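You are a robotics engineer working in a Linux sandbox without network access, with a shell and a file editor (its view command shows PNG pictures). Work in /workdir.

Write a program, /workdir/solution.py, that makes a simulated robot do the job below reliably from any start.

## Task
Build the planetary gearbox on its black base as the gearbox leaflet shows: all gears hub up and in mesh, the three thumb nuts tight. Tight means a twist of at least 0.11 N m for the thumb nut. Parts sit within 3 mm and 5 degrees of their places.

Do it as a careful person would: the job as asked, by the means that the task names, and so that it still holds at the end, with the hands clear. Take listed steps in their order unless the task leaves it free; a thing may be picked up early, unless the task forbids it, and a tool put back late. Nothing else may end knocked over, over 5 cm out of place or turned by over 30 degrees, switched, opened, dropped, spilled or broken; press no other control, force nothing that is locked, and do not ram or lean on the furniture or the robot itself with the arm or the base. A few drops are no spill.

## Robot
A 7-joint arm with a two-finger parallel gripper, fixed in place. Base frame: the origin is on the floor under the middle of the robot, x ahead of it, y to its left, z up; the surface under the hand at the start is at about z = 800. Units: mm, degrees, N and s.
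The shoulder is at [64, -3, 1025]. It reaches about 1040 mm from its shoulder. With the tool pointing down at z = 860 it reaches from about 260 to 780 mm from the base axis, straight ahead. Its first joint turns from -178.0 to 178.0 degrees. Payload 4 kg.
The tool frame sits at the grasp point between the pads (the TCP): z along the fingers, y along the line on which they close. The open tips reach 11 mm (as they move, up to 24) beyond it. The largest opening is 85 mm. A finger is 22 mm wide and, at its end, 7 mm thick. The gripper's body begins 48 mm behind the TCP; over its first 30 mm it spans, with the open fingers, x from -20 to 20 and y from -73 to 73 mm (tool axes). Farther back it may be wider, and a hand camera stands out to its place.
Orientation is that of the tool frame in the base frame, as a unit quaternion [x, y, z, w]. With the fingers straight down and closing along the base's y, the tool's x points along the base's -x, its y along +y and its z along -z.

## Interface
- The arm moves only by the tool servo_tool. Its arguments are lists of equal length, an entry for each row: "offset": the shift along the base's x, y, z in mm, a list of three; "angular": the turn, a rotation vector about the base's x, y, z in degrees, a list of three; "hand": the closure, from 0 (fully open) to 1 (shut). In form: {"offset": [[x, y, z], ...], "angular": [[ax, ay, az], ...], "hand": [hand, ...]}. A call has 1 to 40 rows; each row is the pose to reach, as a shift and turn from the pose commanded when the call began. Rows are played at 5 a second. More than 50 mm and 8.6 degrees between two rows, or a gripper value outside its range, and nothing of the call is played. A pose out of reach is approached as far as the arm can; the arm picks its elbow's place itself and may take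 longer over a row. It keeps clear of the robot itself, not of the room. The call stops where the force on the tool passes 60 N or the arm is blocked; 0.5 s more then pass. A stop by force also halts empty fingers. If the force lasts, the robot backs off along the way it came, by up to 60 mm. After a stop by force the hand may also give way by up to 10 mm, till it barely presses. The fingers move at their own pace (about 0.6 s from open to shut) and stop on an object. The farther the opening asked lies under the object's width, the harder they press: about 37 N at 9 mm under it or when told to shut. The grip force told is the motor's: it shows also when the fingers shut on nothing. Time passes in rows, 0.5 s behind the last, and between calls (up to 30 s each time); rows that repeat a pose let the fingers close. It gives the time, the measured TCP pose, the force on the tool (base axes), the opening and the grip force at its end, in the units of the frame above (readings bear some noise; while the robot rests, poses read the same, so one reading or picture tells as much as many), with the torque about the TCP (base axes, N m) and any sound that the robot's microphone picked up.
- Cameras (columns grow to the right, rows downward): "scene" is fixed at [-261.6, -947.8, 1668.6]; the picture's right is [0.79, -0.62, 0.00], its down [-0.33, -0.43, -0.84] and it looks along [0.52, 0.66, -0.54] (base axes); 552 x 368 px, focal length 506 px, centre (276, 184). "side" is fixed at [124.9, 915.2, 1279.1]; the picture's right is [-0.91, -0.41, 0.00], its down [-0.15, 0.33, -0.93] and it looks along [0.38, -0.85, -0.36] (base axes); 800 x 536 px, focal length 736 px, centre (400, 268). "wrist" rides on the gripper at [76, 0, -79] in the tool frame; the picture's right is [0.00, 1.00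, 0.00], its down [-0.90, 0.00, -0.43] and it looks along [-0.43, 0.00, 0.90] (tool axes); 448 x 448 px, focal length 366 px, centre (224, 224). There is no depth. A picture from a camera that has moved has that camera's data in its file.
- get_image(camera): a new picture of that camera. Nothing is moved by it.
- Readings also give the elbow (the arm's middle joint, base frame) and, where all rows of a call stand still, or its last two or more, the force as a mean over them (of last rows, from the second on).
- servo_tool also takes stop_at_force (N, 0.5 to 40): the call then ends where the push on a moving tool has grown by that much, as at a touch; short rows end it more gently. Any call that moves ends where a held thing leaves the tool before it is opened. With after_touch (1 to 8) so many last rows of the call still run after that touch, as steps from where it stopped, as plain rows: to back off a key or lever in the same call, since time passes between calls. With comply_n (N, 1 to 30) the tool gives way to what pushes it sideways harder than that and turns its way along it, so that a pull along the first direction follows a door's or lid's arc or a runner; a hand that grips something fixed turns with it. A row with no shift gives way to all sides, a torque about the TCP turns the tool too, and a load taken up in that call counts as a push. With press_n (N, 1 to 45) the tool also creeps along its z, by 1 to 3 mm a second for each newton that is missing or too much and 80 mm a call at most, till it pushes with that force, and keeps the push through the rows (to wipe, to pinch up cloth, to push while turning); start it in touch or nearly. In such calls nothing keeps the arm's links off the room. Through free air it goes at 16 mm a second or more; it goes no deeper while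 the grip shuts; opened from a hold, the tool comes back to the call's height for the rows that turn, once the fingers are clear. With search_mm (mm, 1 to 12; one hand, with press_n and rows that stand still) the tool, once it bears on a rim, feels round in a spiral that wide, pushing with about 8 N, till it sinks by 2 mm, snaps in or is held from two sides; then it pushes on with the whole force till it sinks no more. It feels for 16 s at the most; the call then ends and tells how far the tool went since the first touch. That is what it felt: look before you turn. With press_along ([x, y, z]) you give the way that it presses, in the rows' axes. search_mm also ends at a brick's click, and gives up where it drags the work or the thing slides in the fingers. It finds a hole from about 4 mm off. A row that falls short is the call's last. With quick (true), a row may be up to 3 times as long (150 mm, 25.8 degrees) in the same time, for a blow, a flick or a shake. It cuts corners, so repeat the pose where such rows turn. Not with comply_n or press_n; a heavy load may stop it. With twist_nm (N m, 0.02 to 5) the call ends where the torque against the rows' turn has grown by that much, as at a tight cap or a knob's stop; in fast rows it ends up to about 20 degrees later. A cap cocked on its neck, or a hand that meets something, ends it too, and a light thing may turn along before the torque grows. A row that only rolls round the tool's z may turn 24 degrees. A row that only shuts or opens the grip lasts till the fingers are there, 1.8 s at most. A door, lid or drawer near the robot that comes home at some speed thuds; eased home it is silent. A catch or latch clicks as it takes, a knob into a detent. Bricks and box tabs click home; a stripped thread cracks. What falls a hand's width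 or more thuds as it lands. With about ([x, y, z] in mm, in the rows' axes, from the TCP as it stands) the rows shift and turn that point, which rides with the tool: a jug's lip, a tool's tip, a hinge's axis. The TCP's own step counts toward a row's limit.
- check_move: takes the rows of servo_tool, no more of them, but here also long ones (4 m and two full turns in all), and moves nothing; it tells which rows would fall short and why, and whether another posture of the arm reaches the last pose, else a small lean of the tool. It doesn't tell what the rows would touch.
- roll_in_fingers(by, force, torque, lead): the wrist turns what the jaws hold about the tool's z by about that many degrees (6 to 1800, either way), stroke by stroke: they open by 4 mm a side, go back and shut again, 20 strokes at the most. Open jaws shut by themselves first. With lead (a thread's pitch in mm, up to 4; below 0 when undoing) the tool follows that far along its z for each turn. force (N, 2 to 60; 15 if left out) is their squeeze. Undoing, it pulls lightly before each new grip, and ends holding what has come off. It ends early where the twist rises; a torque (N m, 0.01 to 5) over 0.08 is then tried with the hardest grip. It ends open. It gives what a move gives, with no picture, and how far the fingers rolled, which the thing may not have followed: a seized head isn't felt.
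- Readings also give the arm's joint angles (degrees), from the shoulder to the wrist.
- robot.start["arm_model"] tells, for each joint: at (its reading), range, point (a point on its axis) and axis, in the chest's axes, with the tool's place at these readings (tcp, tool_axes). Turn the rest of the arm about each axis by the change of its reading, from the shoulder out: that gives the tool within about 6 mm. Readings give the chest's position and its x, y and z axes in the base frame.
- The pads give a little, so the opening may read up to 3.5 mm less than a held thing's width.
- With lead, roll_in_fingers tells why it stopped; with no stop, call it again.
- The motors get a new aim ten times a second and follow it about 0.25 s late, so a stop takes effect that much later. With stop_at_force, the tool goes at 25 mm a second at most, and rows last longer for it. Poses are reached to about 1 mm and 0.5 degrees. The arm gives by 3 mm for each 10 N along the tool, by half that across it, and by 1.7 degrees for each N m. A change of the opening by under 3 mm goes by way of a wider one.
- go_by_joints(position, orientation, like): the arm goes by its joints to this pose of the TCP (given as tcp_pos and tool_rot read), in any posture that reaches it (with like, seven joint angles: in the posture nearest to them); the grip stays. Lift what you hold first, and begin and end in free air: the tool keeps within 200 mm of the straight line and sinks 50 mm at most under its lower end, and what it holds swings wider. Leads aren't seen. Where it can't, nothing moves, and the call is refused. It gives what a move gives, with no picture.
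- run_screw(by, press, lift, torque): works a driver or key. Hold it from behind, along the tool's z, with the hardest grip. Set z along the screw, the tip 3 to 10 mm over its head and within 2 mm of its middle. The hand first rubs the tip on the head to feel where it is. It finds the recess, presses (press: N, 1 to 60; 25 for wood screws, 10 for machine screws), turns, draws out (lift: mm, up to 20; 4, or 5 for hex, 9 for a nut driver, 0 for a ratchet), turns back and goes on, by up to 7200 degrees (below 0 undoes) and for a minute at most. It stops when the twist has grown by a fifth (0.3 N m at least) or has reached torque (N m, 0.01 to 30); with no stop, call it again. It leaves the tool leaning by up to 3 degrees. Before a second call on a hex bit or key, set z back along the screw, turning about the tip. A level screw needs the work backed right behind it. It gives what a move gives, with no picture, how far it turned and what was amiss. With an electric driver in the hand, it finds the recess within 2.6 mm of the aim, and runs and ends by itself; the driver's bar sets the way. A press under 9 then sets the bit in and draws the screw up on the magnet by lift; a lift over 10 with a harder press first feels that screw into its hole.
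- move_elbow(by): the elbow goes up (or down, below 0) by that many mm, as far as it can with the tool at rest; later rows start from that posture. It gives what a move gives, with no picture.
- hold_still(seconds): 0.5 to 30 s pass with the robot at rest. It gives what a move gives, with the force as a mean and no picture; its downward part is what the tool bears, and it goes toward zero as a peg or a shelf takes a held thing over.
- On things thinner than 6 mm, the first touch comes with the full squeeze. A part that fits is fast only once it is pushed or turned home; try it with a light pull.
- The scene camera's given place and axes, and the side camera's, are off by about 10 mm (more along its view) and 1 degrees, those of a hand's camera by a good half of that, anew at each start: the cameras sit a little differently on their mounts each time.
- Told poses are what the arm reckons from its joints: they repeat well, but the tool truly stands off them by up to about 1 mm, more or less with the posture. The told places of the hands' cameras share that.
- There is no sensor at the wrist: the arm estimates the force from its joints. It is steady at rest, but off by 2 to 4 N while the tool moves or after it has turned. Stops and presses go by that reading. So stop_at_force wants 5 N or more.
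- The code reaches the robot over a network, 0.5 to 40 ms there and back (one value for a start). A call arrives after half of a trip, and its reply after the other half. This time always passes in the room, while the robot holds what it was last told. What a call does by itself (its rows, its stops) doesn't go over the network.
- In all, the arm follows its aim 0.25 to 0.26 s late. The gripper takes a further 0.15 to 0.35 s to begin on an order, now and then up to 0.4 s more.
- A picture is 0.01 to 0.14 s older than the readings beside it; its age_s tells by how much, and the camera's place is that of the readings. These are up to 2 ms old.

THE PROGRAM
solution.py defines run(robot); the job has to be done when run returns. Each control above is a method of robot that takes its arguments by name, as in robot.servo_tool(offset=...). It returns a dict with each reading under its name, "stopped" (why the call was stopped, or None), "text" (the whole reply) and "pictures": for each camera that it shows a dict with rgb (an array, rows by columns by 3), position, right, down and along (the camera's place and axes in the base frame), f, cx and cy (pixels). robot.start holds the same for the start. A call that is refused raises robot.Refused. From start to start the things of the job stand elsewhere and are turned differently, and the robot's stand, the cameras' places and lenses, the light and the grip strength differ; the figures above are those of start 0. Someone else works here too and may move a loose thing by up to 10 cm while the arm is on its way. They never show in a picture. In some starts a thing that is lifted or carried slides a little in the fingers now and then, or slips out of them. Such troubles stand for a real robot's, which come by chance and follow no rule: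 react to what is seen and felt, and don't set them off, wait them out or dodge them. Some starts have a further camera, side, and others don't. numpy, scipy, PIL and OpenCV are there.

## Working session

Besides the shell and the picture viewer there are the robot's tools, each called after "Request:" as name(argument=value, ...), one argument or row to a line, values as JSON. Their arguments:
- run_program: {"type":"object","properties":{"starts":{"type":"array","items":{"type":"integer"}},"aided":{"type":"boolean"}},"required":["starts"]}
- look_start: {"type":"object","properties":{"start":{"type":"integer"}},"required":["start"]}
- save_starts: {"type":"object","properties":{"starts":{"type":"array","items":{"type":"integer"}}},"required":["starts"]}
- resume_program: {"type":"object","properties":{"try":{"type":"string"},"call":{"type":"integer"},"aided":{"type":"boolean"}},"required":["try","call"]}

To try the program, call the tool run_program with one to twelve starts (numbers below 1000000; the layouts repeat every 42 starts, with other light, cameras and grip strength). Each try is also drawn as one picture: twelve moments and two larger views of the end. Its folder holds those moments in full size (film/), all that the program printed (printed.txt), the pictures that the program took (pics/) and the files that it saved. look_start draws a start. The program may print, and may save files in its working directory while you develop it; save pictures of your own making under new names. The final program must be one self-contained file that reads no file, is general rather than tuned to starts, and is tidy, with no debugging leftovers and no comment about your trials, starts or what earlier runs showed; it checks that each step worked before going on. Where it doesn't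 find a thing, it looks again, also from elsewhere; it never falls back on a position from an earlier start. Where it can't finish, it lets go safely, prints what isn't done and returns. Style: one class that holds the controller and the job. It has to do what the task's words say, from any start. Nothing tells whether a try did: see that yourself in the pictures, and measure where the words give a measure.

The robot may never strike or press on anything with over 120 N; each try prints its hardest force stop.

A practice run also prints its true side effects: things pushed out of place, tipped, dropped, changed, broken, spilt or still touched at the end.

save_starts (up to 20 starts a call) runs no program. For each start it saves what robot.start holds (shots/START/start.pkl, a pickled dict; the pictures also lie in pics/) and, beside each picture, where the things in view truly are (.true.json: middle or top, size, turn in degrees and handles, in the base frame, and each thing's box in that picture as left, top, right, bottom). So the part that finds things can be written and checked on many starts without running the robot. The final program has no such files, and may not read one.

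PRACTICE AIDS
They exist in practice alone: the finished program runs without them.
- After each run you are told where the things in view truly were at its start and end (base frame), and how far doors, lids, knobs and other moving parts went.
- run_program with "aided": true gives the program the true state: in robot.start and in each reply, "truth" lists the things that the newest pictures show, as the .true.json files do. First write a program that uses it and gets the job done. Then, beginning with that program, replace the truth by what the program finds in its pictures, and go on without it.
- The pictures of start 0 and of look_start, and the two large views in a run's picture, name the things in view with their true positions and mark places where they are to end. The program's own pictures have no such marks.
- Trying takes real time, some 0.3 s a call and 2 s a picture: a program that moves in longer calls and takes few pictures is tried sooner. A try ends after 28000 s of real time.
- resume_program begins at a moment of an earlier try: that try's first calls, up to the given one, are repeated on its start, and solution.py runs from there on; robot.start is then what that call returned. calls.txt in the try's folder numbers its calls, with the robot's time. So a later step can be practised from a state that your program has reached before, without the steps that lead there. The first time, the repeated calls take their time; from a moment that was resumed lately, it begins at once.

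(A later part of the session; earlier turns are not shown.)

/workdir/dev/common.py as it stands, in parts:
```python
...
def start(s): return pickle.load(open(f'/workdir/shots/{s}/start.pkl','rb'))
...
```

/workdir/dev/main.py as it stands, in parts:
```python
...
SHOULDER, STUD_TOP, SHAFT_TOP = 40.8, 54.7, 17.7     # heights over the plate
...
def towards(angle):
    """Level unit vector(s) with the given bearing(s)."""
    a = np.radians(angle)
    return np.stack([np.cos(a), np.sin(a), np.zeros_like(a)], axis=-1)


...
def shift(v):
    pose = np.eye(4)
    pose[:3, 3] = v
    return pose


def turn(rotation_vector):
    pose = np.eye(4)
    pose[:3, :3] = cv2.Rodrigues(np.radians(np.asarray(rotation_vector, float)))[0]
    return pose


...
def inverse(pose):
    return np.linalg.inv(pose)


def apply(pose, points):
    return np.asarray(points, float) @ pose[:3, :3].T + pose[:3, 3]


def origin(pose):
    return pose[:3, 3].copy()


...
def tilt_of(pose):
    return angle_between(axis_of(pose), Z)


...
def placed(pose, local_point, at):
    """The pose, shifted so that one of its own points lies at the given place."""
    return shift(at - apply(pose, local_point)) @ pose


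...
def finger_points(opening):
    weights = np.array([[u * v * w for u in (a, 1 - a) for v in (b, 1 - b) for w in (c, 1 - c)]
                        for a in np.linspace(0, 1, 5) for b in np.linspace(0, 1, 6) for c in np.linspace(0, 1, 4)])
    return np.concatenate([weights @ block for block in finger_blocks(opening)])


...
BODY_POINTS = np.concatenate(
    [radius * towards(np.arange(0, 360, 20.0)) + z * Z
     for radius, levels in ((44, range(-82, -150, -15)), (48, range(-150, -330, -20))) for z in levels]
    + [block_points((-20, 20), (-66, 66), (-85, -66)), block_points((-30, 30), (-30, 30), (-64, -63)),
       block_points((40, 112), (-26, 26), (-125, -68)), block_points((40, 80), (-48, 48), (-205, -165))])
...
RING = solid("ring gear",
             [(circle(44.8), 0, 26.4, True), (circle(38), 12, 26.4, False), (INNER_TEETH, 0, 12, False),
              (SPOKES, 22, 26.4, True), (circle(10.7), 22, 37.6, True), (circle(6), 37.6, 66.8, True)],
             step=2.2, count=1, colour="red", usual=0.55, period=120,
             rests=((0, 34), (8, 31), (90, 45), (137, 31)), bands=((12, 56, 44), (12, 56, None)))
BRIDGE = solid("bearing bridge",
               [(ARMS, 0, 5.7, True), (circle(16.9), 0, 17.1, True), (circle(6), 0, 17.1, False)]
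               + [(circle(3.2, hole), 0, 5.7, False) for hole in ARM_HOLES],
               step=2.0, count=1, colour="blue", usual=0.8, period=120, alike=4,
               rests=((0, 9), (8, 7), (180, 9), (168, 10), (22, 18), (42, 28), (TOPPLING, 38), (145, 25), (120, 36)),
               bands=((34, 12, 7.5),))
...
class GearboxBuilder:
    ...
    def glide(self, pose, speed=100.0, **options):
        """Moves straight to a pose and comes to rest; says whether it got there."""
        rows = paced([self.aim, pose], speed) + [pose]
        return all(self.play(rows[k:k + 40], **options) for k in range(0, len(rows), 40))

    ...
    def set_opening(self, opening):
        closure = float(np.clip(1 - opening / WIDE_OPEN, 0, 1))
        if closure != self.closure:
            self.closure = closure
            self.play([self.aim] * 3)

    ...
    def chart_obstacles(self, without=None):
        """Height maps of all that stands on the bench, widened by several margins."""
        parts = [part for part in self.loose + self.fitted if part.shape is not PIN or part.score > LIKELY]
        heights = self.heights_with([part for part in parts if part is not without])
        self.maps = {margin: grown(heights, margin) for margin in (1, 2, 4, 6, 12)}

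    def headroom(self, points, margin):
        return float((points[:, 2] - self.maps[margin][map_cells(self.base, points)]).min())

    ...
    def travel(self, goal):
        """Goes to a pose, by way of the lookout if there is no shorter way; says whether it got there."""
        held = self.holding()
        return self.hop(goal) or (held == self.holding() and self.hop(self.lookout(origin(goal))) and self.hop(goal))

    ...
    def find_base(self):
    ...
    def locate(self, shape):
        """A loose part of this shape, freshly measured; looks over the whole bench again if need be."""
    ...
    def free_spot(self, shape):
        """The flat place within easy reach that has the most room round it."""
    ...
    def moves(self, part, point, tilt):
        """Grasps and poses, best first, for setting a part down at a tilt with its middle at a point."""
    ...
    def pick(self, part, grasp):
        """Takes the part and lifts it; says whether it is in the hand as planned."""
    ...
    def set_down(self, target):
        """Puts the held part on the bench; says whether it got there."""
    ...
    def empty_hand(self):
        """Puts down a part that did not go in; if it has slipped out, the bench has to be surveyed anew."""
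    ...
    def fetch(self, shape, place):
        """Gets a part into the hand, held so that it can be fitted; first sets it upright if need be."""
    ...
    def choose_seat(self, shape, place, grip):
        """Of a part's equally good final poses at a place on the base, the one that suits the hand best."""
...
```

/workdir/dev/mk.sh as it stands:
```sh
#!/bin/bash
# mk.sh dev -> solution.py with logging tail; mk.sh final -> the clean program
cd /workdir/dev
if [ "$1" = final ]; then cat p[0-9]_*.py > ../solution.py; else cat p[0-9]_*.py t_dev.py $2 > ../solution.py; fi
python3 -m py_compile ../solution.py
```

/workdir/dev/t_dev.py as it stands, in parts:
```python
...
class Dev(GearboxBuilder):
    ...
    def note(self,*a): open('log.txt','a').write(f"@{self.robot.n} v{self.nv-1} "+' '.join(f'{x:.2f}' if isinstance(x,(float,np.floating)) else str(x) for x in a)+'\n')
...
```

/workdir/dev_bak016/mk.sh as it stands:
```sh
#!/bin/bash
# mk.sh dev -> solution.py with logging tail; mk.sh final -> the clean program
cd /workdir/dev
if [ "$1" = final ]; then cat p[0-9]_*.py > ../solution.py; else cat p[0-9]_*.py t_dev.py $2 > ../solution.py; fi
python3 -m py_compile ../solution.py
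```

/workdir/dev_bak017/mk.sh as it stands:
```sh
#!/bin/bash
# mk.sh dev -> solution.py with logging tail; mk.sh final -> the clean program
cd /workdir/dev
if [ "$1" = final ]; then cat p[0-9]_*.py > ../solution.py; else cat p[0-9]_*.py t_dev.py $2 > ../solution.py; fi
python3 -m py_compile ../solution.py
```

```bash
cd /workdir/dev; cat p8_job.py; cat mkresume.py; cat ev.py
```

```text
    # ------------------------------------------------------------ fitting

    def insert(self, seat, entry, rocking):
        """Lowers the held part into its seat; where it catches, aims anew, feels for the hole or rocks it in."""
        if not self.carry(shift((entry + 14) * Z) @ seat):
            return False
        self.glide(shift((entry + 4) * Z) @ seat @ inverse(self.held.grip), speed=25, stop_at_force=10)
        for attempt in range(6):
            left = self.lower(seat)
            if left < 2.5 or attempt == 5 or not self.holding():
                break
            if attempt == 0:
                self.glide(shift(3 * Z) @ self.aim, speed=10)
                self.check_grip()
                self.glide(shift(self.height_over(seat) * Z) @ seat @ inverse(self.held.grip), 10, stop_at_force=10)
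            elif (left < min(entry - 3, TOOTH_HEIGHT + 4)) != (attempt == 3):
                self.play([self.aim @ turn(Z * rocking * np.sin(k * np.pi / 10)) for k in range(1, 21)], press_n=4)
            else:
                self.play([self.aim] * 3, press_n=8, search_mm=4)
        if self.holding() and left < 2.5 and np.linalg.norm(origin(self.tool @ self.held.grip) - origin(seat)) < 5:
            return True
        self.glide(shift((entry + 14 - left) * Z) @ self.aim, speed=20)
        return False

    def start_thread(self, seat):
        """Sets the held nut on its stud and turns it until a light pull no longer lifts it."""
        entry = STUD_TOP - SHOULDER - ARM_THICKNESS
        seat = seat @ turn(Z * (100 - self.roll_of(seat @ inverse(self.held.grip))))
        for attempt in range(2):
            if not self.carry(shift((entry + 14) * Z) @ seat):
                break
            if self.lower(seat) > entry - 0.5 or attempt:
                self.play([self.aim] * 3, press_n=6, search_mm=3)
            if self.holding() and 3 < self.height_over(seat) < entry + 2:
                pivot = apply(self.aim, origin(self.held.grip))
                self.play([placed(turn(-Z * 8 * k), pivot, pivot) @ self.aim for k in range(1, 21)], press_n=4)
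                rest = self.aim
                self.glide(shift(6 * Z) @ rest, speed=5, stop_at_force=8)
                if self.holding() and self.tool[2, 3] - rest[2, 3] < 1.2:
                    return self.glide(shift(Z) @ rest, speed=10)
            self.glide(shift((entry + 14 - self.height_over(seat)) * Z) @ self.aim, speed=20, stop_at_force=15)
        return False

    def roll_nut(self, by, torque):
        """Turns the nut between the fingers; gives how far, and whether the twist rose to the torque."""
        self.command(self.robot.roll_in_fingers, by=by, lead=np.sign(by) * NUT_PITCH, torque=torque)
        self.closure = 1.0 if self.holding() else 1 - self.opening / WIDE_OPEN
        return abs(self.reading.get("fingers rolled", 0)), "torque asked for" in (self.reading["stopped"] or "")

    def tighten(self, seat):
        """Runs the nut down its stud until the twist shows it tight; backs it off if it jams on the way."""
        due, rolled = 360 * self.height_over(seat) / NUT_PITCH, 0
        for torque in (NUT_TWIST,) * 4 + (0.8 * NUT_TWIST, 0.65 * NUT_TWIST):
            turned, tight = self.roll_nut(900, torque)
            rolled += turned
            if tight and self.roll_nut(60, torque)[1]:
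                if rolled > due / 2:
                    return True
                self.roll_nut(-min(rolled + 500, 1800), 2 * NUT_TWIST)
                break
        return False

    def confirm(self, part, place, least):
        """Looks whether the part now sits at its place on the base."""
        views = self.view_base()
        seat = shift(apply(self.base, place)) @ turn(Z * spin_of(self.base if part.shape is BRIDGE else part.pose))
        part.pose, part.score = seated_pose(part.shape, seat, views)
        if part.score > least:
            self.fitted.append(part)
            self.chart_obstacles()
        return part.score > least

    def fit(self, shape, place, entry=0.0, rocking=0.0):
        """Fits one part at a place on the base, trying again until it is seen to be there."""
        self.setbacks = 0
        while True:
            self.fetch(shape, place)
            seat = self.choose_seat(shape, place, self.held.grip)
            if seat is None:
                home = False
            elif shape is NUT:
                home = self.start_thread(seat) and self.tighten(seat)
            else:
                home = self.insert(seat, entry, rocking)
            self.setbacks += 1
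            if seat is None or (self.holding() and not home):
                self.empty_hand()
                self.view_base()
            elif not self.confirm(self.let_go(), place, LIKELY if home else 0.75):
                self.loose = []
            elif shape is NUT and not home:
                raise RuntimeError("a thumb nut does not get tight")
            else:
                return

    # ------------------------------------------------------------ the job

    def build(self):
        self.find_base()
        bushes = BUSH_CIRCLE * towards(np.array(BUSH_ANGLES))
        for bush in bushes:
            self.fit(PIN, bush - PIN_DEPTH * Z, entry=PIN_DEPTH, rocking=10)
        self.loose = [part for part in self.loose if part.shape is not PIN]
        self.fit(SUN, 0 * Z, entry=SHAFT_TOP, rocking=10)
        for bush in bushes:
            self.fit(PLANET, bush, entry=PIN.height - PIN_DEPTH, rocking=14)
        self.fit(RING, 0 * Z, entry=STUD_TOP - 4, rocking=5)
        self.fit(BRIDGE, SHOULDER * Z, entry=RING.height - SHOULDER, rocking=3)
        for hole in ARM_HOLES:
            self.fit(NUT, hole + (SHOULDER + ARM_THICKNESS) * Z)

    def withdraw(self):
        """Lowers anything still held until it rests, lets go, and lifts the hand clear."""
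        if self.holding():
            self.lower(shift(self.bench * Z), speed=25)
            self.let_go()
        self.held = None
        self.hop(self.lookout(origin(self.tool)))

    def run(self):
        try:
            self.build()
            print("The gearbox is built and its three thumb nuts are tight.")
        except Exception as trouble:
            left = [f"{self.still_to_fit(shape)} x {shape.name}"
                    for shape in (PIN, SUN, PLANET, RING, BRIDGE, NUT) if self.still_to_fit(shape)]
            print(f"Not finished: {trouble}. Still to fit: {', '.join(left) or 'nothing'}.")
        self.withdraw()


def run(robot):
    GearboxBuilder(robot).run()
# mkresume.py run view held?  -> t_resume.py
from data import *
import zlib,base64
name,k,held=sys.argv[1],int(sys.argv[2]),int(sys.argv[3])
g,E,V=state(name,k); e=E[k]
S=dict(base=e['base'],mount=e['mount'],mount_error=e['err'],bench=g.bench,ground=g.ground,bench_top=g.bench_top,floors=g.floors)
blob=base64.b64encode(zlib.compress(pickle.dumps((S,e['fitted'],e['parts'],e['held'] if held else None),protocol=4),9)).decode()
open('t_resume.py','w').write(f'''
import zlib,base64
BLOB="{blob}"
def find_base_(self):
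    S,fitted,parts,held=pickle.loads(zlib.decompress(base64.b64decode(BLOB)))
    BY={{s.name:s for s in (PIN,SUN,PLANET,RING,BRIDGE,NUT)}}
    self.__dict__.update(S); self.fitted=[new_part(BY[n],p,2) for n,p in fitted]; self.loose=[new_part(BY[n],p,1) for n,p in parts] if held else []
    self.chart_obstacles(); self.skip=len(fitted); self.closure=1-self.opening/WIDE_OPEN
    if held:
        self.held=SimpleNamespace(shape=BY[held[0]],width=BY[held[0]].bands[0][0],grip=held[1]); self.closure=1.0; self.check_grip()
_fit2,_fetch2=Dev.fit,Dev.fetch
def fit2(self,*a,**k):
    self.skip-=1
    if self.skip<0: _fit2(self,*a,**k)
Dev.find_base,Dev.fit=find_base_,fit2
Dev.fetch=lambda self,*a: self.held or _fetch2(self,*a)
''')
print(len(blob))
import re,sys,glob
for d in sorted(glob.glob(f'/workdir/runs/{sys.argv[1]}*')):
    print('==',d.split('/')[-1]); o=[]; name=''; n0=0; low=9; tq=[]
    for l in open(d+'/log.txt'):
        if 'thud' in l or 'crack' in l: o.append('THUD' if 'thud' in l else 'CRACK')
        if 'search_mm' in l: o.append('srch')
        m=re.match(r'@(\d+) v(\d+) ([A-Z_]+) ?(.*)',l)
        if not m: continue
        n,v,k,r=m.groups(); nums=re.findall(r'-?\d+\.?\d*',r)
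        if k=='FIT':
            plain=[x for x in o if not re.match(r'I|PICK|INSE|STAR|C|SET_',x)]
            if plain and not (n0==0 and len(plain)==1) or o.count('SET_')>2: print('  ',f'@{n0}',name,*o)
            o=[]; n0=n
        elif k=='SURVEY': o.append(f'S(v{v})')
        elif k=='INSPECT': o.append(f"{'I' if r[0]=='T' else 'i'}{float(nums[4]):.1f}"+(f"/t{float(nums[3]):.0f}/z{float(nums[2]):.0f}" if r[0]=='T' else ''))
        elif k=='CONFIRM':
            o.append(f"{'C' if r[0]=='T' else 'c'}{nums[0]}"); name=' '.join(r.split()[1:3])
            if r[0]=='T': low=min(low,float(nums[0]))
        elif k=='PLAN_RESCUE': o.append('noplan' if 'None' in r else 'rescue')
        elif k=='TIGHTEN': tq.append(r[0])
        elif k in('PICK','SET_DOWN','INSERT','START_THREAD'): o.append(k[:4] if r[0]=='T' else f'!{k[:4].lower()}@{n}')
    if o: print('  ',f'@{n0}',*o,'FAILED')
    print('   lowest confirm',low,'tight',''.join(tq))
```

```bash
cd /workdir/dev; cat > t_stress.py <<'EOF'

# practice only: turns the bridge over and lets the bridge and ring fall, to exercise the recovery
def build_(self):
    self.find_base()
    r=np.random.default_rng(int(np.asarray(self.robot.start['pictures']['wrist']['rgb']).sum()))
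    part=self.locate(BRIDGE); self.chart_obstacles(without=part)
    grasp,target=next(self.moves(part,self.free_spot(BRIDGE)+40*Z,112),(None,None))
    self.note('HARNESS flip',grasp is not None)
    if grasp and self.pick(part,grasp): self.set_down(target)
    self.empty_hand(); self.loose=[]
    for shape,drop in ((BRIDGE,1),(RING,1),(BRIDGE,1),(RING,0),(BRIDGE,0)):
        self.setbacks=0
        place=SHOULDER*Z if shape is BRIDGE else 0*Z
        try: self.fetch(shape,place)
        except RuntimeError as e:
            self.note('HARNESS failed',e); print('failed',e); return
        self.note('FIT harness')
        if not drop:
            self.empty_hand(); continue
        seat=self.choose_seat(shape,place,self.held.grip)
        if seat is None: self.empty_hand(); continue
        a=r.uniform(-50,50)+r.choice([90,-90])
        off=(self.base@turn(Z*a))[:3,0]*(r.uniform(45,110) if r.random()<.7 else r.uniform(110,220))
        tilt=turn(towards(r.uniform(0,360))*r.uniform(0,30 if shape is BRIDGE else 15))
        pose=placed(tilt@seat,0*Z,origin(self.base)+off+(70+r.uniform(0,30))*Z)
        pts=np.r_[apply(inverse(self.held.grip),np.r_[finger_points(self.opening+12),BODY_POINTS]),shape.skin]
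        pose=shift(max(0,15-self.headroom(apply(pose,pts),12))*Z)@pose
        self.travel(pose@inverse(self.held.grip))
        self.note('DROP',shape.name,apply(inverse(self.base),origin(pose)),tilt_of(pose))
        self.set_opening(self.held.width+12); self.glide(shift(15*Z)@self.aim)
        self.held=None; self.loose=[]
Dev.build=build_
_survey=Dev.survey
def survey_(self,*a,**k):
    self.nsurv=getattr(self,'nsurv',0)+1
    if self.nsurv>8: raise RuntimeError('harness: too many surveys')
    return _survey(self,*a,**k)
Dev.survey=survey_
EOF
./mk.sh final; python3 lint.py | grep -v "unused local"; ./mk.sh dev t_stress.py
```

```text
unused globals {'_', 'run'}
undefined attrs set() unused {'__init__', 'run'}
long []
```

Request:
run_program(
  starts=[23,107,38,229,243,256,259,248,204,14,35,217],
)

```text
start 23: the simulator could not run this start; take another

start 107: the program ran to its end; ended at 1065 s after 543 calls; force stops 0; side effects: ring gear was dropped, not set down; bearing bridge was dropped, not set down; picture: runs/026_start107/film.png
truly, at the start (base frame, mm): planet pin middle [394.0, 458.0, 815.0], turned -81.0 degrees; planet gear middle [450.0, 392.0, 810.0], turned 81.0 degrees; planet pin middle [564.0, 377.0, 823.0], turned -63.0 degrees; planet gear middle [479.0, 644.0, 810.0], turned -108.0 degrees; planet pin middle [433.0, 251.0, 815.0], turned -6.0 degrees; planet gear middle [405.0, 515.0, 810.0], turned -44.0 degrees; sun gear middle [661.0, 204.0, 810.0], turned 174.0 degrees; ring gear middle [536.0, -207.0, 839.0], turned 95.0 degrees; bearing bridge middle [713.0, 66.0, 812.0], turned -145.0 degrees; thumb nut middle [428.0, 287.0, 807.0], turned 112.0 degrees; thumb nut middle [441.0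, 211.0, 807.0], turned -82.0 degrees; thumb nut middle [548.0, -79.0, 815.0], turned -33.0 degrees; gearbox base middle [570.0, 255.0, 860.0], turned -90.0 degrees; gear board middle [549.0, 485.0, 809.0], turned -93.0 degrees
truly, at the end (base frame, mm): planet pin middle [394.0, 458.0, 815.0], turned -81.0 degrees; planet gear middle [410.0, 393.0, 810.0], turned 135.0 degrees; planet pin middle [574.0, 375.0, 812.0], turned -105.0 degrees; planet gear middle [479.0, 644.0, 810.0], turned -108.0 degrees; planet pin middle [433.0, 251.0, 815.0], turned -6.0 degrees; planet gear middle [405.0, 515.0, 810.0], turned -44.0 degrees; sun gear middle [661.0, 204.0, 810.0], turned 174.0 degrees; ring gear middle [677.0, 451.0, 827.0], turned 138.0 degrees; bearing bridge middle [439.0, 413.0, 809.0], turned -125.0 degrees; thumb nut middle [428.0, 287.0, 807.0], turned 112.0 degrees; thumb nut middle [441.0, 211.0, 807.0], turned -82.0 degrees; thumb nut middle [548.0, -79.0, 815.0], turned -33.0 degrees; gearbox base middle [570.0, 255.0, 860.0], turned -90.0 degrees
truly, parts that move: vise release button slides from 0 (shut) to 6 (open) mm: -0 at the start, -0 to -0 on the way, -0 at the end; vise handle turns from 0 (shut) to 360 (open) degrees: 0 at the start, 0 to 0 on the way, 0 at the end
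failed harness: too many surveys
The gearbox is built and its three thumb nuts are tight.
fitted 0 real 5537 cpu 978 MB 389

start 38: the simulator could not run this start; take another

start 229: the program ran to its end; ended at 722 s after 383 calls; force stops 0; side effects: none; picture: runs/026_start229/film.png
truly, at the start (base frame, mm): planet pin middle [464.0, -89.0, 815.0], turned 10.0 degrees; planet gear middle [671.0, 229.0, 810.0], turned -68.0 degrees; planet pin middle [669.0, 319.0, 815.0], turned 84.0 degrees; planet gear middle [683.0, 36.0, 810.0], turned -164.0 degrees; planet pin middle [662.0, -8.0, 815.0], turned 12.0 degrees; planet gear middle [573.0, 98.0, 818.0], turned 46.0 degrees; sun gear middle [474.0, 18.0, 810.0], turned 16.0 degrees; ring gear middle [466.0, -260.0, 840.0], turned -163.0 degrees; bearing bridge middle [492.0, -440.0, 817.0], turned 25.0 degrees; thumb nut middle [471.0, -126.0, 807.0], turned 76.0 degrees; thumb nut middle [723.0, -183.0, 807.0], turned 123.0 degrees; thumb nut middle [702.0, -231.0, 807.0], turned 175.0 degrees; gear board middle [583.0, 122.0, 809.0], turned -92.0 degrees; gearbox base middle [620.0, -95.0, 860.0], turned -90.0 degrees
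truly, at the end (base frame, mm): planet pin middle [464.0, -89.0, 815.0], turned 10.0 degrees; planet gear middle [671.0, 229.0, 810.0], turned -68.0 degrees; planet pin middle [669.0, 319.0, 815.0], turned 84.0 degrees; planet gear middle [682.0, 36.0, 810.0], turned -163.0 degrees; planet pin middle [662.0, -8.0, 815.0], turned 12.0 degrees; planet gear middle [573.0, 98.0, 818.0], turned 46.0 degrees; sun gear middle [474.0, 18.0, 810.0], turned 16.0 degrees; ring gear middle [507.0, 335.0, 834.0], turned -96.0 degrees; bearing bridge middle [576.0, -297.0, 817.0], turned 13.0 degrees; thumb nut middle [471.0, -126.0, 807.0], turned 76.0 degrees; thumb nut middle [723.0, -183.0, 807.0], turned 123.0 degrees; thumb nut middle [703.0, -234.0, 807.0], turned 174.0 degrees; gearbox base middle [620.0, -95.0, 860.0], turned -90.0 degrees; ring board middle [580.0, -335.0, 804.0], turned -90.0 degrees
truly, parts that move: vise release button slides from 0 (shut) to 6 (open) mm: -0 at the start, -0 to -0 on the way, -0 at the end
The gearbox is built and its three thumb nuts are tight.
fitted 0 real 2162 cpu 295 MB 395

start 243: the simulator could not run this start; take another

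start 256: the simulator could not run this start; take another

start 259: the simulator could not run this start; take another

start 248: the simulator could not run this start; take another

start 204: the simulator could not run this start; take another

start 14: the program ran to its end; ended at 958 s after 439 calls; force stops 0; side effects: none; picture: runs/026_start14/film.png
truly, at the start (base frame, mm): planet pin middle [457.0, 380.0, 815.0], turned 172.0 degrees; planet gear middle [651.0, 233.0, 810.0], turned -129.0 degrees; planet pin middle [678.0, 133.0, 815.0], turned -84.0 degrees; planet gear middle [652.0, 345.0, 810.0], turned 111.0 degrees; planet pin middle [554.0, 201.0, 815.0], turned 109.0 degrees; planet gear middle [457.0, 101.0, 810.0], turned -143.0 degrees; sun gear middle [400.0, 248.0, 810.0], turned 28.0 degrees; ring gear middle [534.0, -29.0, 842.0], turned -87.0 degrees; bearing bridge middle [535.0, -295.0, 815.0], turned -171.0 degrees; thumb nut middle [645.0, -117.0, 807.0], turned 109.0 degrees; thumb nut middle [433.0, 188.0, 807.0], turned 1.0 degrees; thumb nut middle [393.0, -219.0, 807.0], turned 55.0 degrees; gearbox base middle [570.0, 105.0, 860.0], turned -90.0 degrees; ring board middle [535.0, -139.0, 804.0], turned -93.0 degrees
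truly, at the end (base frame, mm): planet pin middle [457.0, 380.0, 815.0], turned 172.0 degrees; planet gear middle [651.0, 233.0, 810.0], turned -129.0 degrees; planet pin middle [678.0, 133.0, 815.0], turned -84.0 degrees; planet gear middle [652.0, 345.0, 810.0], turned 111.0 degrees; planet pin middle [554.0, 201.0, 815.0], turned 109.0 degrees; planet gear middle [457.0, 101.0, 810.0], turned -143.0 degrees; sun gear middle [400.0, 248.0, 810.0], turned 28.0 degrees; ring gear middle [523.0, 175.0, 882.0], turned -28.0 degrees; bearing bridge middle [526.0, 188.0, 812.0], turned -92.0 degrees; thumb nut middle [645.0, -117.0, 807.0], turned 109.0 degrees; thumb nut middle [433.0, 188.0, 807.0], turned 1.0 degrees; thumb nut middle [393.0, -219.0, 807.0], turned 55.0 degrees; gearbox base middle [570.0, 105.0, 860.0], turned -90.0 degrees; gear board middle [548.0, 359.0, 809.0], turned -90.0 degrees
truly, parts that move: vise handle turns from 0 (shut) to 360 (open) degrees: 0 at the start, 0 to 0 on the way, 0 at the end
failed no bearing bridge was found
The gearbox is built and its three thumb nuts are tight.
fitted 0 real 7141 cpu 1646 MB 374

start 35: the program ran to its end; ended at 805 s after 415 calls; force stops 0; side effects: bearing bridge on the floor; picture: runs/026_start35/film.png
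truly, at the start (base frame, mm): planet pin middle [497.0, 410.0, 815.0], turned 109.0 degrees; planet gear middle [676.0, 107.0, 810.0], turned -97.0 degrees; planet pin middle [642.0, 123.0, 823.0], turned 47.0 degrees; planet gear middle [464.0, 307.0, 810.0], turned -94.0 degrees; planet pin middle [728.0, -91.0, 815.0], turned -164.0 degrees; planet gear middle [658.0, 240.0, 814.0], turned 51.0 degrees; sun gear middle [467.0, 189.0, 810.0], turned 159.0 degrees; ring gear middle [478.0, -34.0, 834.0], turned -150.0 degrees; bearing bridge middle [583.0, -357.0, 817.0], turned 69.0 degrees; thumb nut middle [772.0, -59.0, 807.0], turned 63.0 degrees; thumb nut middle [671.0, -375.0, 815.0], turned 103.0 degrees; thumb nut middle [469.0, -174.0, 807.0], turned -177.0 degrees; gear board middle [590.0, 225.0, 809.0], turned -90.0 degrees; gearbox base middle [620.0, 5.0, 860.0], turned -90.0 degrees
truly, at the end (base frame, mm): planet pin middle [497.0, 410.0, 815.0], turned 109.0 degrees; planet gear middle [676.0, 107.0, 810.0], turned -97.0 degrees; planet pin middle [642.0, 123.0, 823.0], turned 47.0 degrees; planet gear middle [464.0, 307.0, 810.0], turned -94.0 degrees; planet pin middle [728.0, -91.0, 815.0], turned -164.0 degrees; planet gear middle [658.0, 240.0, 814.0], turned 51.0 degrees; sun gear middle [467.0, 189.0, 810.0], turned 159.0 degrees; ring gear middle [584.0, 84.0, 897.0], turned -98.0 degrees; bearing bridge middle [-62.0, -344.0, 9.0], turned -85.0 degrees; thumb nut middle [772.0, -59.0, 807.0], turned 63.0 degrees; thumb nut middle [671.0, -375.0, 815.0], turned 103.0 degrees; thumb nut middle [469.0, -174.0, 807.0], turned -177.0 degrees; gear board middle [590.0, 225.0, 809.0], turned -90.0 degrees; gearbox base middle [620.0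, 5.0, 860.0], turned -90.0 degrees
truly, parts that move: vise release button slides from 0 (shut) to 6 (open) mm: -0 at the start, -0 to -0 on the way, -0 at the end; vise handle turns from 0 (shut) to 360 (open) degrees: 0 at the start, 0 to 0 on the way, 0 at the end
failed no bearing bridge was found
The gearbox is built and its three thumb nuts are tight.
fitted 0 real 5393 cpu 945 MB 391

start 217: the simulator could not run this start; take another
```

```bash
cd /workdir; ls -d runs/02[2-9]*; df -h /workdir /tmp | cat; du -sh runs; free -m; nproc; cd dev; python3 ev.py 026; grep -h "HARNESS\|DROP" ../runs/026*/log.txt
```

```text
runs/022_start105
runs/022_start106
runs/022_start107
runs/022_start108
runs/022_start109
runs/022_start110
runs/022_start111
runs/022_start112
runs/022_start113
runs/022_start114
runs/022_start115
runs/022_start116
runs/026_start107
runs/026_start14
runs/026_start204
runs/026_start217
runs/026_start229
runs/026_start23
runs/026_start243
runs/026_start248
runs/026_start256
runs/026_start259
runs/026_start35
runs/026_start38
Filesystem      Size  Used Avail Use% Mounted on
/dev/vda        252G   13G   69G  16% /
/dev/vda        252G   13G   69G  16% /
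9.7G	runs
               total        used        free      shared  buff/cache   available
Mem:            3984         419        2934          13         886        3564
Swap:              0           0           0
2
== 026_start107
   @0  S(v37) I1.1/t6/z812 S(v63) I1.1/t6/z812 PICK
   @154  THUD S(v91) I1.3/t6/z838 PICK
   @222  THUD S(v119) I1.1/t0/z808 PICK
   @293 S(v147) I1.1/t134/z828 !pick@360 S(v175) S(v199) I1.1/t134/z827 !pick@475 S(v227) I0.9/t134/z827 !pick@541 FAILED
   lowest confirm 9 tight 
== 026_start14
   @0  S(v36) I1.1/t6/z815 S(v62) I1.1/t6/z816 PICK
   @151  THUD S(v90) I1.2/t0/z841 PICK
   @221 S(v118) i0.4 S(v145) S(v169) S(v193) i0.3 FAILED
   lowest confirm 9 tight 
== 026_start204
   @0  S(v36) I1.1/t0/z816 S(v62) I1.0/t0/z816 PICK
   @147  THUD S(v90) I1.1/t9/z839 PICK
   @213  THUD S(v118) I1.0/t1/z816 PICK
   @278  S(v146) I1.2/t0/z841 PICK
   @345 SET_ S(v175) FAILED
   lowest confirm 9 tight 
== 026_start217
   @0  S(v36) I1.0/t0/z816 S(v62) I1.0/t0/z816 PICK
   @150  THUD S(v90) I1.1/t1/z833 PICK
   @218  S(v118) I1.0/t1/z816 PICK
   @288 THUD S(v146) I0.9/t133/z827 !pick@359 S(v174) i0.5 S(v201) FAILED
   lowest confirm 9 tight 
== 026_start229
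   @0  S(v36) I1.1/t0/z817 S(v62) I1.1/t0/z817 PICK
   @148  THUD S(v90) I1.2/t8/z839 PICK
   @218  THUD S(v118) I1.1/t0/z808 PICK
   @284  S(v146) I1.2/t5/z845 PICK
   @376 SET_ FAILED
   lowest confirm 9 tight 
== 026_start23
   @0  S(v37) I1.0/t6/z812 S(v63) I1.1/t6/z812 !pick@152 S(v91) I1.0/t6/z811 PICK
   @218  THUD S(v119) I1.2/t6/z838 PICK
   @287  THUD S(v147) I1.0/t0/z808 PICK
   @353  S(v175) I1.1/t0/z833 PICK
   @422 SET_ S(v204) FAILED
   lowest confirm 9 tight 
== 026_start243
   @0  S(v36) I1.0/t6/z815 S(v62) I1.0/t7/z815 PICK
   @149  S(v90) I1.1/t0/z841 PICK
   @217 THUD S(v118) FAILED
   lowest confirm 9 tight 
== 026_start248
   @0  S(v35) I1.0/t0/z816 S(v60) I1.1/t0/z816 PICK
   @149  THUD S(v87) I1.1/t1/z833 PICK
   @222 THUD S(v114) FAILED
   lowest confirm 9 tight 
== 026_start256
   @0  S(v36) I1.0/t10/z814 S(v62) I1.0/t10/z814 PICK
   @145  THUD S(v90) I1.1/t0/z841 PICK
   @215  S(v118) I1.0/t10/z832 PICK
   @282 S(v146) FAILED
   lowest confirm 9 tight 
== 026_start259
   @0  S(v36) I1.0/t1/z815 S(v62) I1.0/t0/z816 PICK
   @149  THUD S(v90) I1.1/t0/z832 PICK
   @216  S(v118) I1.1/t180/z808 PICK SET_ i0.2 S(v150) I1.1/t0/z816 PICK
   @367 THUD S(v178) FAILED
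   lowest confirm 9 tight 
== 026_start35
   @0  S(v36) I1.1/t0/z817 S(v62) I1.1/t0/z817 PICK
   @146  THUD S(v90) I1.2/t0/z834 PICK
   @214 S(v118) S(v142) S(v166) S(v190) FAILED
   lowest confirm 9 tight 
== 026_start38
   @0  S(v35) I1.0/t0/z817 S(v60) I1.0/t0/z817 PICK
   @150  S(v87) I1.1/t0/z833 PICK
   @220  THUD S(v114) I0.8/t180/z817 PICK SET_ I1.1/t180/z810 PICK !set_@320 S(v147) I1.0/t6/z813 PICK
   @386 S(v174) FAILED
   lowest confirm 9 tight 
@88 v39 HARNESS flip False
@156 v67 DROP bearing bridge [63.79 97.14 87.99] 29.49
@225 v95 DROP ring gear [61.35 61.6  92.8 ] 10.79
@295 v123 DROP bearing bridge [-21.69 117.34  72.81] 16.35
@541 v231 HARNESS failed harness: too many surveys
@85 v38 HARNESS flip False
@154 v66 DROP bearing bridge [-56.48  83.48  83.3 ] 8.43
@223 v94 DROP ring gear [-1.52 63.92 93.12] 12.97
@438 v196 HARNESS failed no bearing bridge was found
@84 v38 HARNESS flip False
@148 v66 DROP bearing bridge [  16.41 -140.92   75.82] 10.18
@214 v94 DROP ring gear [ -63.4  -202.6    89.56] 11.78
@280 v122 DROP bearing bridge [-25.84  44.2   91.42] 1.11
@85 v38 HARNESS flip False
@151 v66 DROP bearing bridge [-106.64 -180.94   70.07] 20.66
@221 v94 DROP ring gear [ 32.59 -43.86  91.32] 7.65
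@290 v122 DROP bearing bridge [103.92 -96.33  72.41] 19.54
@85 v38 HARNESS flip False
@152 v66 DROP bearing bridge [115.84 136.41  76.01] 1.34
@219 v94 DROP ring gear [  35.45 -109.07   72.33] 14.27
@287 v122 DROP bearing bridge [ -47.8  -139.06   71.44] 18.61
@87 v39 HARNESS flip False
@221 v95 DROP bearing bridge [-143.4   122.27   95.18] 12.42
@288 v123 DROP ring gear [ -76.82 -117.96   99.88] 8.09
@355 v151 DROP bearing bridge [ -4.03 -54.17  87.72] 13.34
@85 v38 HARNESS flip False
@152 v66 DROP bearing bridge [ 24.21 111.6   89.11] 13.91
@219 v94 DROP ring gear [ 35.7  127.92  93.16] 1.47
@84 v37 HARNESS flip False
@152 v64 DROP bearing bridge [14.24 57.99 83.76] 13.56
@224 v91 DROP ring gear [ 54.29 191.05  84.48] 6.60
@82 v38 HARNESS flip False
@149 v66 DROP bearing bridge [ 23.51 126.85  74.04] 16.75
@216 v94 DROP ring gear [ 27.38 -40.23  87.52] 12.01
@284 v122 DROP bearing bridge [-64.41  60.06  93.75] 26.03
@84 v38 HARNESS flip False
@151 v66 DROP bearing bridge [106.25  89.27  72.6 ] 19.37
@218 v94 DROP ring gear [-33.13 -60.92  99.45] 9.29
@369 v154 DROP bearing bridge [-53.69  49.35  91.28] 26.79
@83 v38 HARNESS flip False
@148 v66 DROP bearing bridge [ -51.97 -209.13   81.41] 27.74
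@217 v94 DROP ring gear [-4.46 60.62 78.05] 11.13
@414 v190 HARNESS failed no bearing bridge was found
@85 v37 HARNESS flip False
@151 v64 DROP bearing bridge [ 33.09 -78.14  79.97] 15.35
@221 v91 DROP ring gear [ -54.08 -111.98   78.85] 5.88
@388 v151 DROP bearing bridge [-4.94 47.24 81.53] 27.79
```

```bash
cd /workdir/runs; grep -n "^@" 026_start107/log.txt | sed -n '22,60p' | cut -c1-220; awk '/#352 /,/^@360 v[0-9]* PICK/' 026_start107/log.txt | cut -c1-260; awk '/#466 /,/^@475 v[0-9]* PICK/' 026_start107/log.txt | cut -c1-260; echo; awk '/#350 /,/^@359 v[0-9]* PICK/' 026_start217/log.txt | cut -c1-260
```

```text
215:@278 v119 SURVEY [[379.0, 211.0, 805.0], [698.0, 446.0, 805.0], [420.0, 211.0, 805.0], [669.0, 458.0, 805.0], [667.0, 438.0, 805.0], [673.0, 417.0, 805.0], [859.0, 705.0, 805.0], [773.0, 756.0, 805.0]] 
232:@285 v121 INSPECT True bearing bridge [362.54 211.2  808.36] tilt 0.21 score 1.05 was 1.05
238:@292 v123 CHECK_GRIP bearing bridge [-0.04  0.    0.  ] [ 0.   -0.    0.04] 0.99
240:@293 v123 PICK True bearing bridge [362.77 211.3  808.41] pitch 0.00 roll 5.13 gap 11 w 33.50 41.20
241:@293 v123 FIT harness
244:@295 v123 DROP bearing bridge [-21.69 117.34  72.81] 16.35
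252:@306 v127 VIEW_BASE 4 [563.92 254.22 865.79] tilt 0.0 spin -0.0 []
273:@346 v147 SURVEY [[448.0, 409.0, 805.0], [423.0, 389.0, 805.0], [699.0, 446.0, 805.0], [583.0, 371.0, 813.0], [673.0, 418.0, 805.0], [670.0, 458.0, 805.0], [485.0, 406.0, 805.0], [668.0, 438.0, 805.0]] 
293:@350 v149 INSPECT True ring gear [694.46 422.48 827.51] tilt 134.32 score 1.12 was 1.12
294:@350 v149 PLAN_MOVE [582.86  -1.86 873.15] tilt 170.0 spin 86.9 part [585.52  47.55 853.49] tilt 90.0 spin -20.0
302:@359 v151 CHECK_GRIP ring gear [ 0.23  0.   -0.09] [-0.    0.19  0.  ] 0.27
304:@360 v151 PICK False ring gear [694.83 421.89 831.49] pitch 100.00 roll 93.12 gap 11 w 0.00 33.60
305:@360 v151 EMPTY_HAND None
313:@371 v155 VIEW_BASE 4 [563.92 254.22 865.79] tilt 0.0 spin -0.0 []
334:@411 v175 SURVEY [[448.0, 409.0, 805.0], [423.0, 389.0, 805.0], [695.0, 456.0, 805.0], [583.0, 371.0, 813.0], [665.0, 450.0, 805.0], [666.0, 469.0, 805.0], [485.0, 406.0, 805.0], [502.0, 427.0, 813.0]] 
351:@420 v179 VIEW_BASE 4 [563.92 254.22 865.79] tilt 0.0 spin -0.0 []
372:@460 v199 SURVEY [[448.0, 409.0, 805.0], [423.0, 389.0, 805.0], [695.0, 456.0, 805.0], [583.0, 371.0, 813.0], [665.0, 450.0, 805.0], [666.0, 469.0, 805.0], [485.0, 406.0, 805.0], [502.0, 427.0, 813.0]] 
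392:@465 v201 INSPECT True ring gear [690.77 432.16 826.97] tilt 133.80 score 1.12 was 1.12
393:@465 v201 PLAN_MOVE [585.4   32.99 874.66] tilt 170.0 spin 84.9 part [580.76 -19.07 853.49] tilt 90.0 spin 160.0
401:@474 v203 CHECK_GRIP ring gear [3.34 0.   5.13] [-4.79 -0.17 -0.85] 0.74
403:@475 v203 PICK False ring gear [690.24 431.18 831.49] pitch 100.00 roll -92.71 gap 11 w 0.00 33.50
404:@475 v203 EMPTY_HAND None
412:@486 v207 VIEW_BASE 4 [563.92 254.22 865.79] tilt 0.0 spin -0.0 []
434:@527 v227 SURVEY [[448.0, 409.0, 805.0], [700.0, 460.0, 805.0], [423.0, 389.0, 805.0], [583.0, 371.0, 813.0], [859.0, 704.0, 805.0], [485.0, 406.0, 805.0], [502.0, 427.0, 813.0], [679.0, 428.0, 805.0]] 
454:@531 v229 INSPECT True ring gear [698.69 438.31 827.14] tilt 134.25 score 0.95 was 0.95
455:@531 v229 PLAN_MOVE [586.4   -1.66 873.15] tilt 170.0 spin -80.5 part [578.19  47.14 853.49] tilt 90.0 spin 0.0
463:@540 v231 CHECK_GRIP ring gear [ 1.73 -0.    2.36] [ 9.78 -0.1   1.77] 0.73
465:@541 v231 PICK False ring gear [697.8  437.54 831.49] pitch 100.00 roll -101.00 gap 11 w 0.00 32.90
466:@541 v231 EMPTY_HAND None
467:@541 v231 HARNESS failed harness: too many surveys
   #352 673.7 servo 3r [ 0.    0.   23.21] [-0. -0.  0.]  -> [665.9, 395.5, 946.3] F[0.3, 0.3, 0.3] T[-0.2, 0.07, -0.16] w23.8/0.0 q[33, 44, 1, 64, -1, 46, -59]  
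   #353 682.4 go_by {} -> [702.5, 370.0, 946.1] F[-1.3, 0.4, -1.7] T[0.19, 0.02, -0.4] w23.8/0.0 q[15, 61, -3, 36, -34, 76, 101]  
   #354 684.0 servo 5r [  0.   0. -75.] [-0. -0. -0.]  -> [702.6, 369.8, 870.7] F[-2.0, 0.0, -1.5] T[0.15, -0.14, -0.33] w23.8/0.1 q[14, 64, -4, 43, -35, 68, 107]  
   #356 685.0 servo 2r [ 0.28  8.2  -9.19] [-0.7 -0.3  0.6]  -> [702.6, 378.1, 861.0] F[-0.3, -0.6, -1.7] T[0.27, -0.02, -0.24] w23.8/0.0 q[16, 65, -4, 43, -34, 67, 107]  
   #357 687.1 servo 8r [ -0.98  19.96 -27.51] [ 0. -0.  0.] {'stop_at_force': 10} -> [702.2, 397.8, 833.7] F[-0.8, -0.4, 0.3] T[-0.07, 0.02, 0.1] w23.8/0.0 q[17, 68, -4, 42, -34, 65, 106]  
   #358 688.6 servo 3r [0. 0. 0.] [ 0. -0.  0.]  -> [702.2, 397.7, 833.8] F[-0.1, -0.5, 0.3] T[-0.17, 0.05, 0.12] w11.2/41.8 q[17, 68, -4, 42, -34, 65, 106]  
@359 v151 CHECK_GRIP ring gear [ 0.23  0.   -0.09] [-0.    0.19  0.  ] 0.27
   #360 690.9 servo 8r [ 0.46 -9.26 28.53] [ 0. -0.  0.] {'stop_at_force': 14} -> [701.2, 394.5, 846.4] F[0.9, -0.2, 1.2] T[0.06, 0.07, -0.15] w0.0/33.6 q[17, 66, -4, 42, -34, 65, 106] stopped in row 5: the held thing left the tool; the commanded pose is now t
@360 v151 PICK False ring gear [694.83 421.89 831.49] pitch 100.00 roll 93.12 gap 11 w 0.00 33.60
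   #466 906.2 servo 3r [0. 0. 0.] [-0.  0. -0.]  -> [646.3, 426.8, 925.2] F[-0.3, 1.8, 2.2] T[-0.18, 0.12, -0.05] w22.3/0.1 q[35, 46, -1, 65, 2, 44, 58]  
   #467 907.2 servo 2r [ 0.    0.   19.59] [-0.  0. -0.]  -> [646.0, 426.7, 944.2] F[0.0, 1.7, 1.7] T[-0.07, 0.04, -0.12] w22.3/0.1 q[35, 45, -2, 64, 2, 47, 58]  
   #468 914.8 go_by {} -> [697.4, 376.3, 944.1] F[0.0, 1.1, 1.8] T[0.09, 0.0, -0.11] w22.3/0.1 q[17, 58, 1, 42, -38, 72, -79]  
   #469 916.3 servo 5r [  0.   0. -75.] [-0.  0. -0.]  -> [697.6, 376.3, 869.5] F[-0.3, 2.9, 1.8] T[-0.38, -0.19, 0.04] w22.3/0.2 q[17, 62, 0, 48, -39, 64, -73]  
   #471 917.5 servo 2r [-2.18  7.06 -9.3 ] [ 0.  0. -2.]  -> [695.1, 383.4, 860.1] F[-0.5, 0.7, 2.4] T[0.08, -0.25, 0.01] w22.3/0.1 q[17, 61, -2, 51, -38, 60, -74]  
   #472 919.7 servo 8r [  0.67  20.09 -27.42] [-0.  0. -0.] {'stop_at_force': 10} -> [696.4, 403.6, 833.5] F[0.8, 1.7, -1.1] T[-0.41, 0.08, -0.03] w22.3/0.0 q[18, 64, -2, 49, -38, 58, -74]  
   #473 921.2 servo 3r [0. 0. 0.] [-0.  0. -0.]  -> [696.0, 403.1, 832.5] F[2.0, 1.1, -1.1] T[-0.38, 0.29, 0.06] w11.2/42.1 q[18, 64, -2, 50, -39, 58, -74]  
@474 v203 CHECK_GRIP ring gear [3.34 0.   5.13] [-4.79 -0.17 -0.85] 0.74
   #475 923.1 servo 8r [-0.31 -9.33 28.51] [-0.  0. -0.] {'stop_at_force': 14} -> [696.8, 399.9, 843.1] F[-1.2, -1.5, 0.2] T[0.32, -0.18, -0.12] w0.0/33.5 q[18, 63, -2, 49, -38, 59, -75] stopped in row 4: the held thing left the tool; the commanded pose is now
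@475 v203 PICK False ring gear [690.24 431.18 831.49] pitch 100.00 roll -92.71 gap 11 w 0.00 33.50

   #350 652.3 servo 4r [ 0.    0.   41.08] [ 0.  0. -0.]  -> [598.2, -66.2, 948.7] F[0.1, 0.8, -1.9] T[-0.17, -0.2, -0.12] w23.0/0.1 q[-5, 22, 3, 104, -2, 29, -58]  
   #351 655.1 go_by {} -> [672.3, -88.7, 942.7] F[0.7, 0.6, -1.5] T[-0.16, 0.06, 0.0] w23.0/0.1 q[-12, 42, 1, 64, -8, 68, -40]  
   #352 658.0 go_by {} -> [668.9, -107.9, 948.2] F[0.7, -0.4, -2.0] T[0.0, 0.05, 0.01] w23.0/0.1 q[-18, 63, -3, 24, -12, 107, -23]  
   #353 659.6 servo 5r [  0.   0. -75.] [5.7 3.1 0. ]  -> [668.9, -107.2, 873.1] F[-0.1, -0.3, -0.2] T[-0.06, -0.18, -0.23] w23.0/0.1 q[-20, 71, -4, 21, -15, 106, -21]  
   #355 660.6 servo 2r [ -1.77   3.61 -11.14] [-0.1 -0.  -0.5]  -> [667.4, -104.2, 863.1] F[0.1, 0.1, -1.5] T[-0.03, -0.09, -0.09] w23.0/0.0 q[-20, 70, -4, 26, -14, 103, -21]  
   #356 662.7 servo 8r [ -6.99  13.29 -30.51] [-0.  0.  0.] {'stop_at_force': 10} -> [659.6, -90.6, 831.4] F[1.6, -0.6, 1.8] T[0.03, 0.16, 0.16] w23.0/0.1 q[-18, 68, -2, 35, -16, 96, -19]  
   #357 664.2 servo 3r [0. 0. 0.] [-0.  0.  0.]  -> [659.6, -90.7, 831.5] F[1.5, -0.5, 1.5] T[0.05, 0.19, 0.13] w11.3/28.1 q[-18, 68, -2, 35, -16, 96, -19]  
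@358 v150 CHECK_GRIP ring gear [1.27 0.   2.68] [-0.64 -0.03 -0.23] 0.50
   #359 666.0 servo 8r [ 3.17 -6.02 29.22] [-0.  0.  0.] {'stop_at_force': 14} -> [661.2, -93.2, 841.8] F[-1.1, 0.1, -1.0] T[-0.13, -0.17, -0.13] w0.0/20.2 q[-18, 68, -2, 33, -16, 97, -19] stopped in row 4: the held thing left the tool; the commanded pose is n
@359 v150 PICK False ring gear [636.95 -71.06 831.13] pitch 110.00 roll -19.25 gap 11 w 0.00 20.20
```

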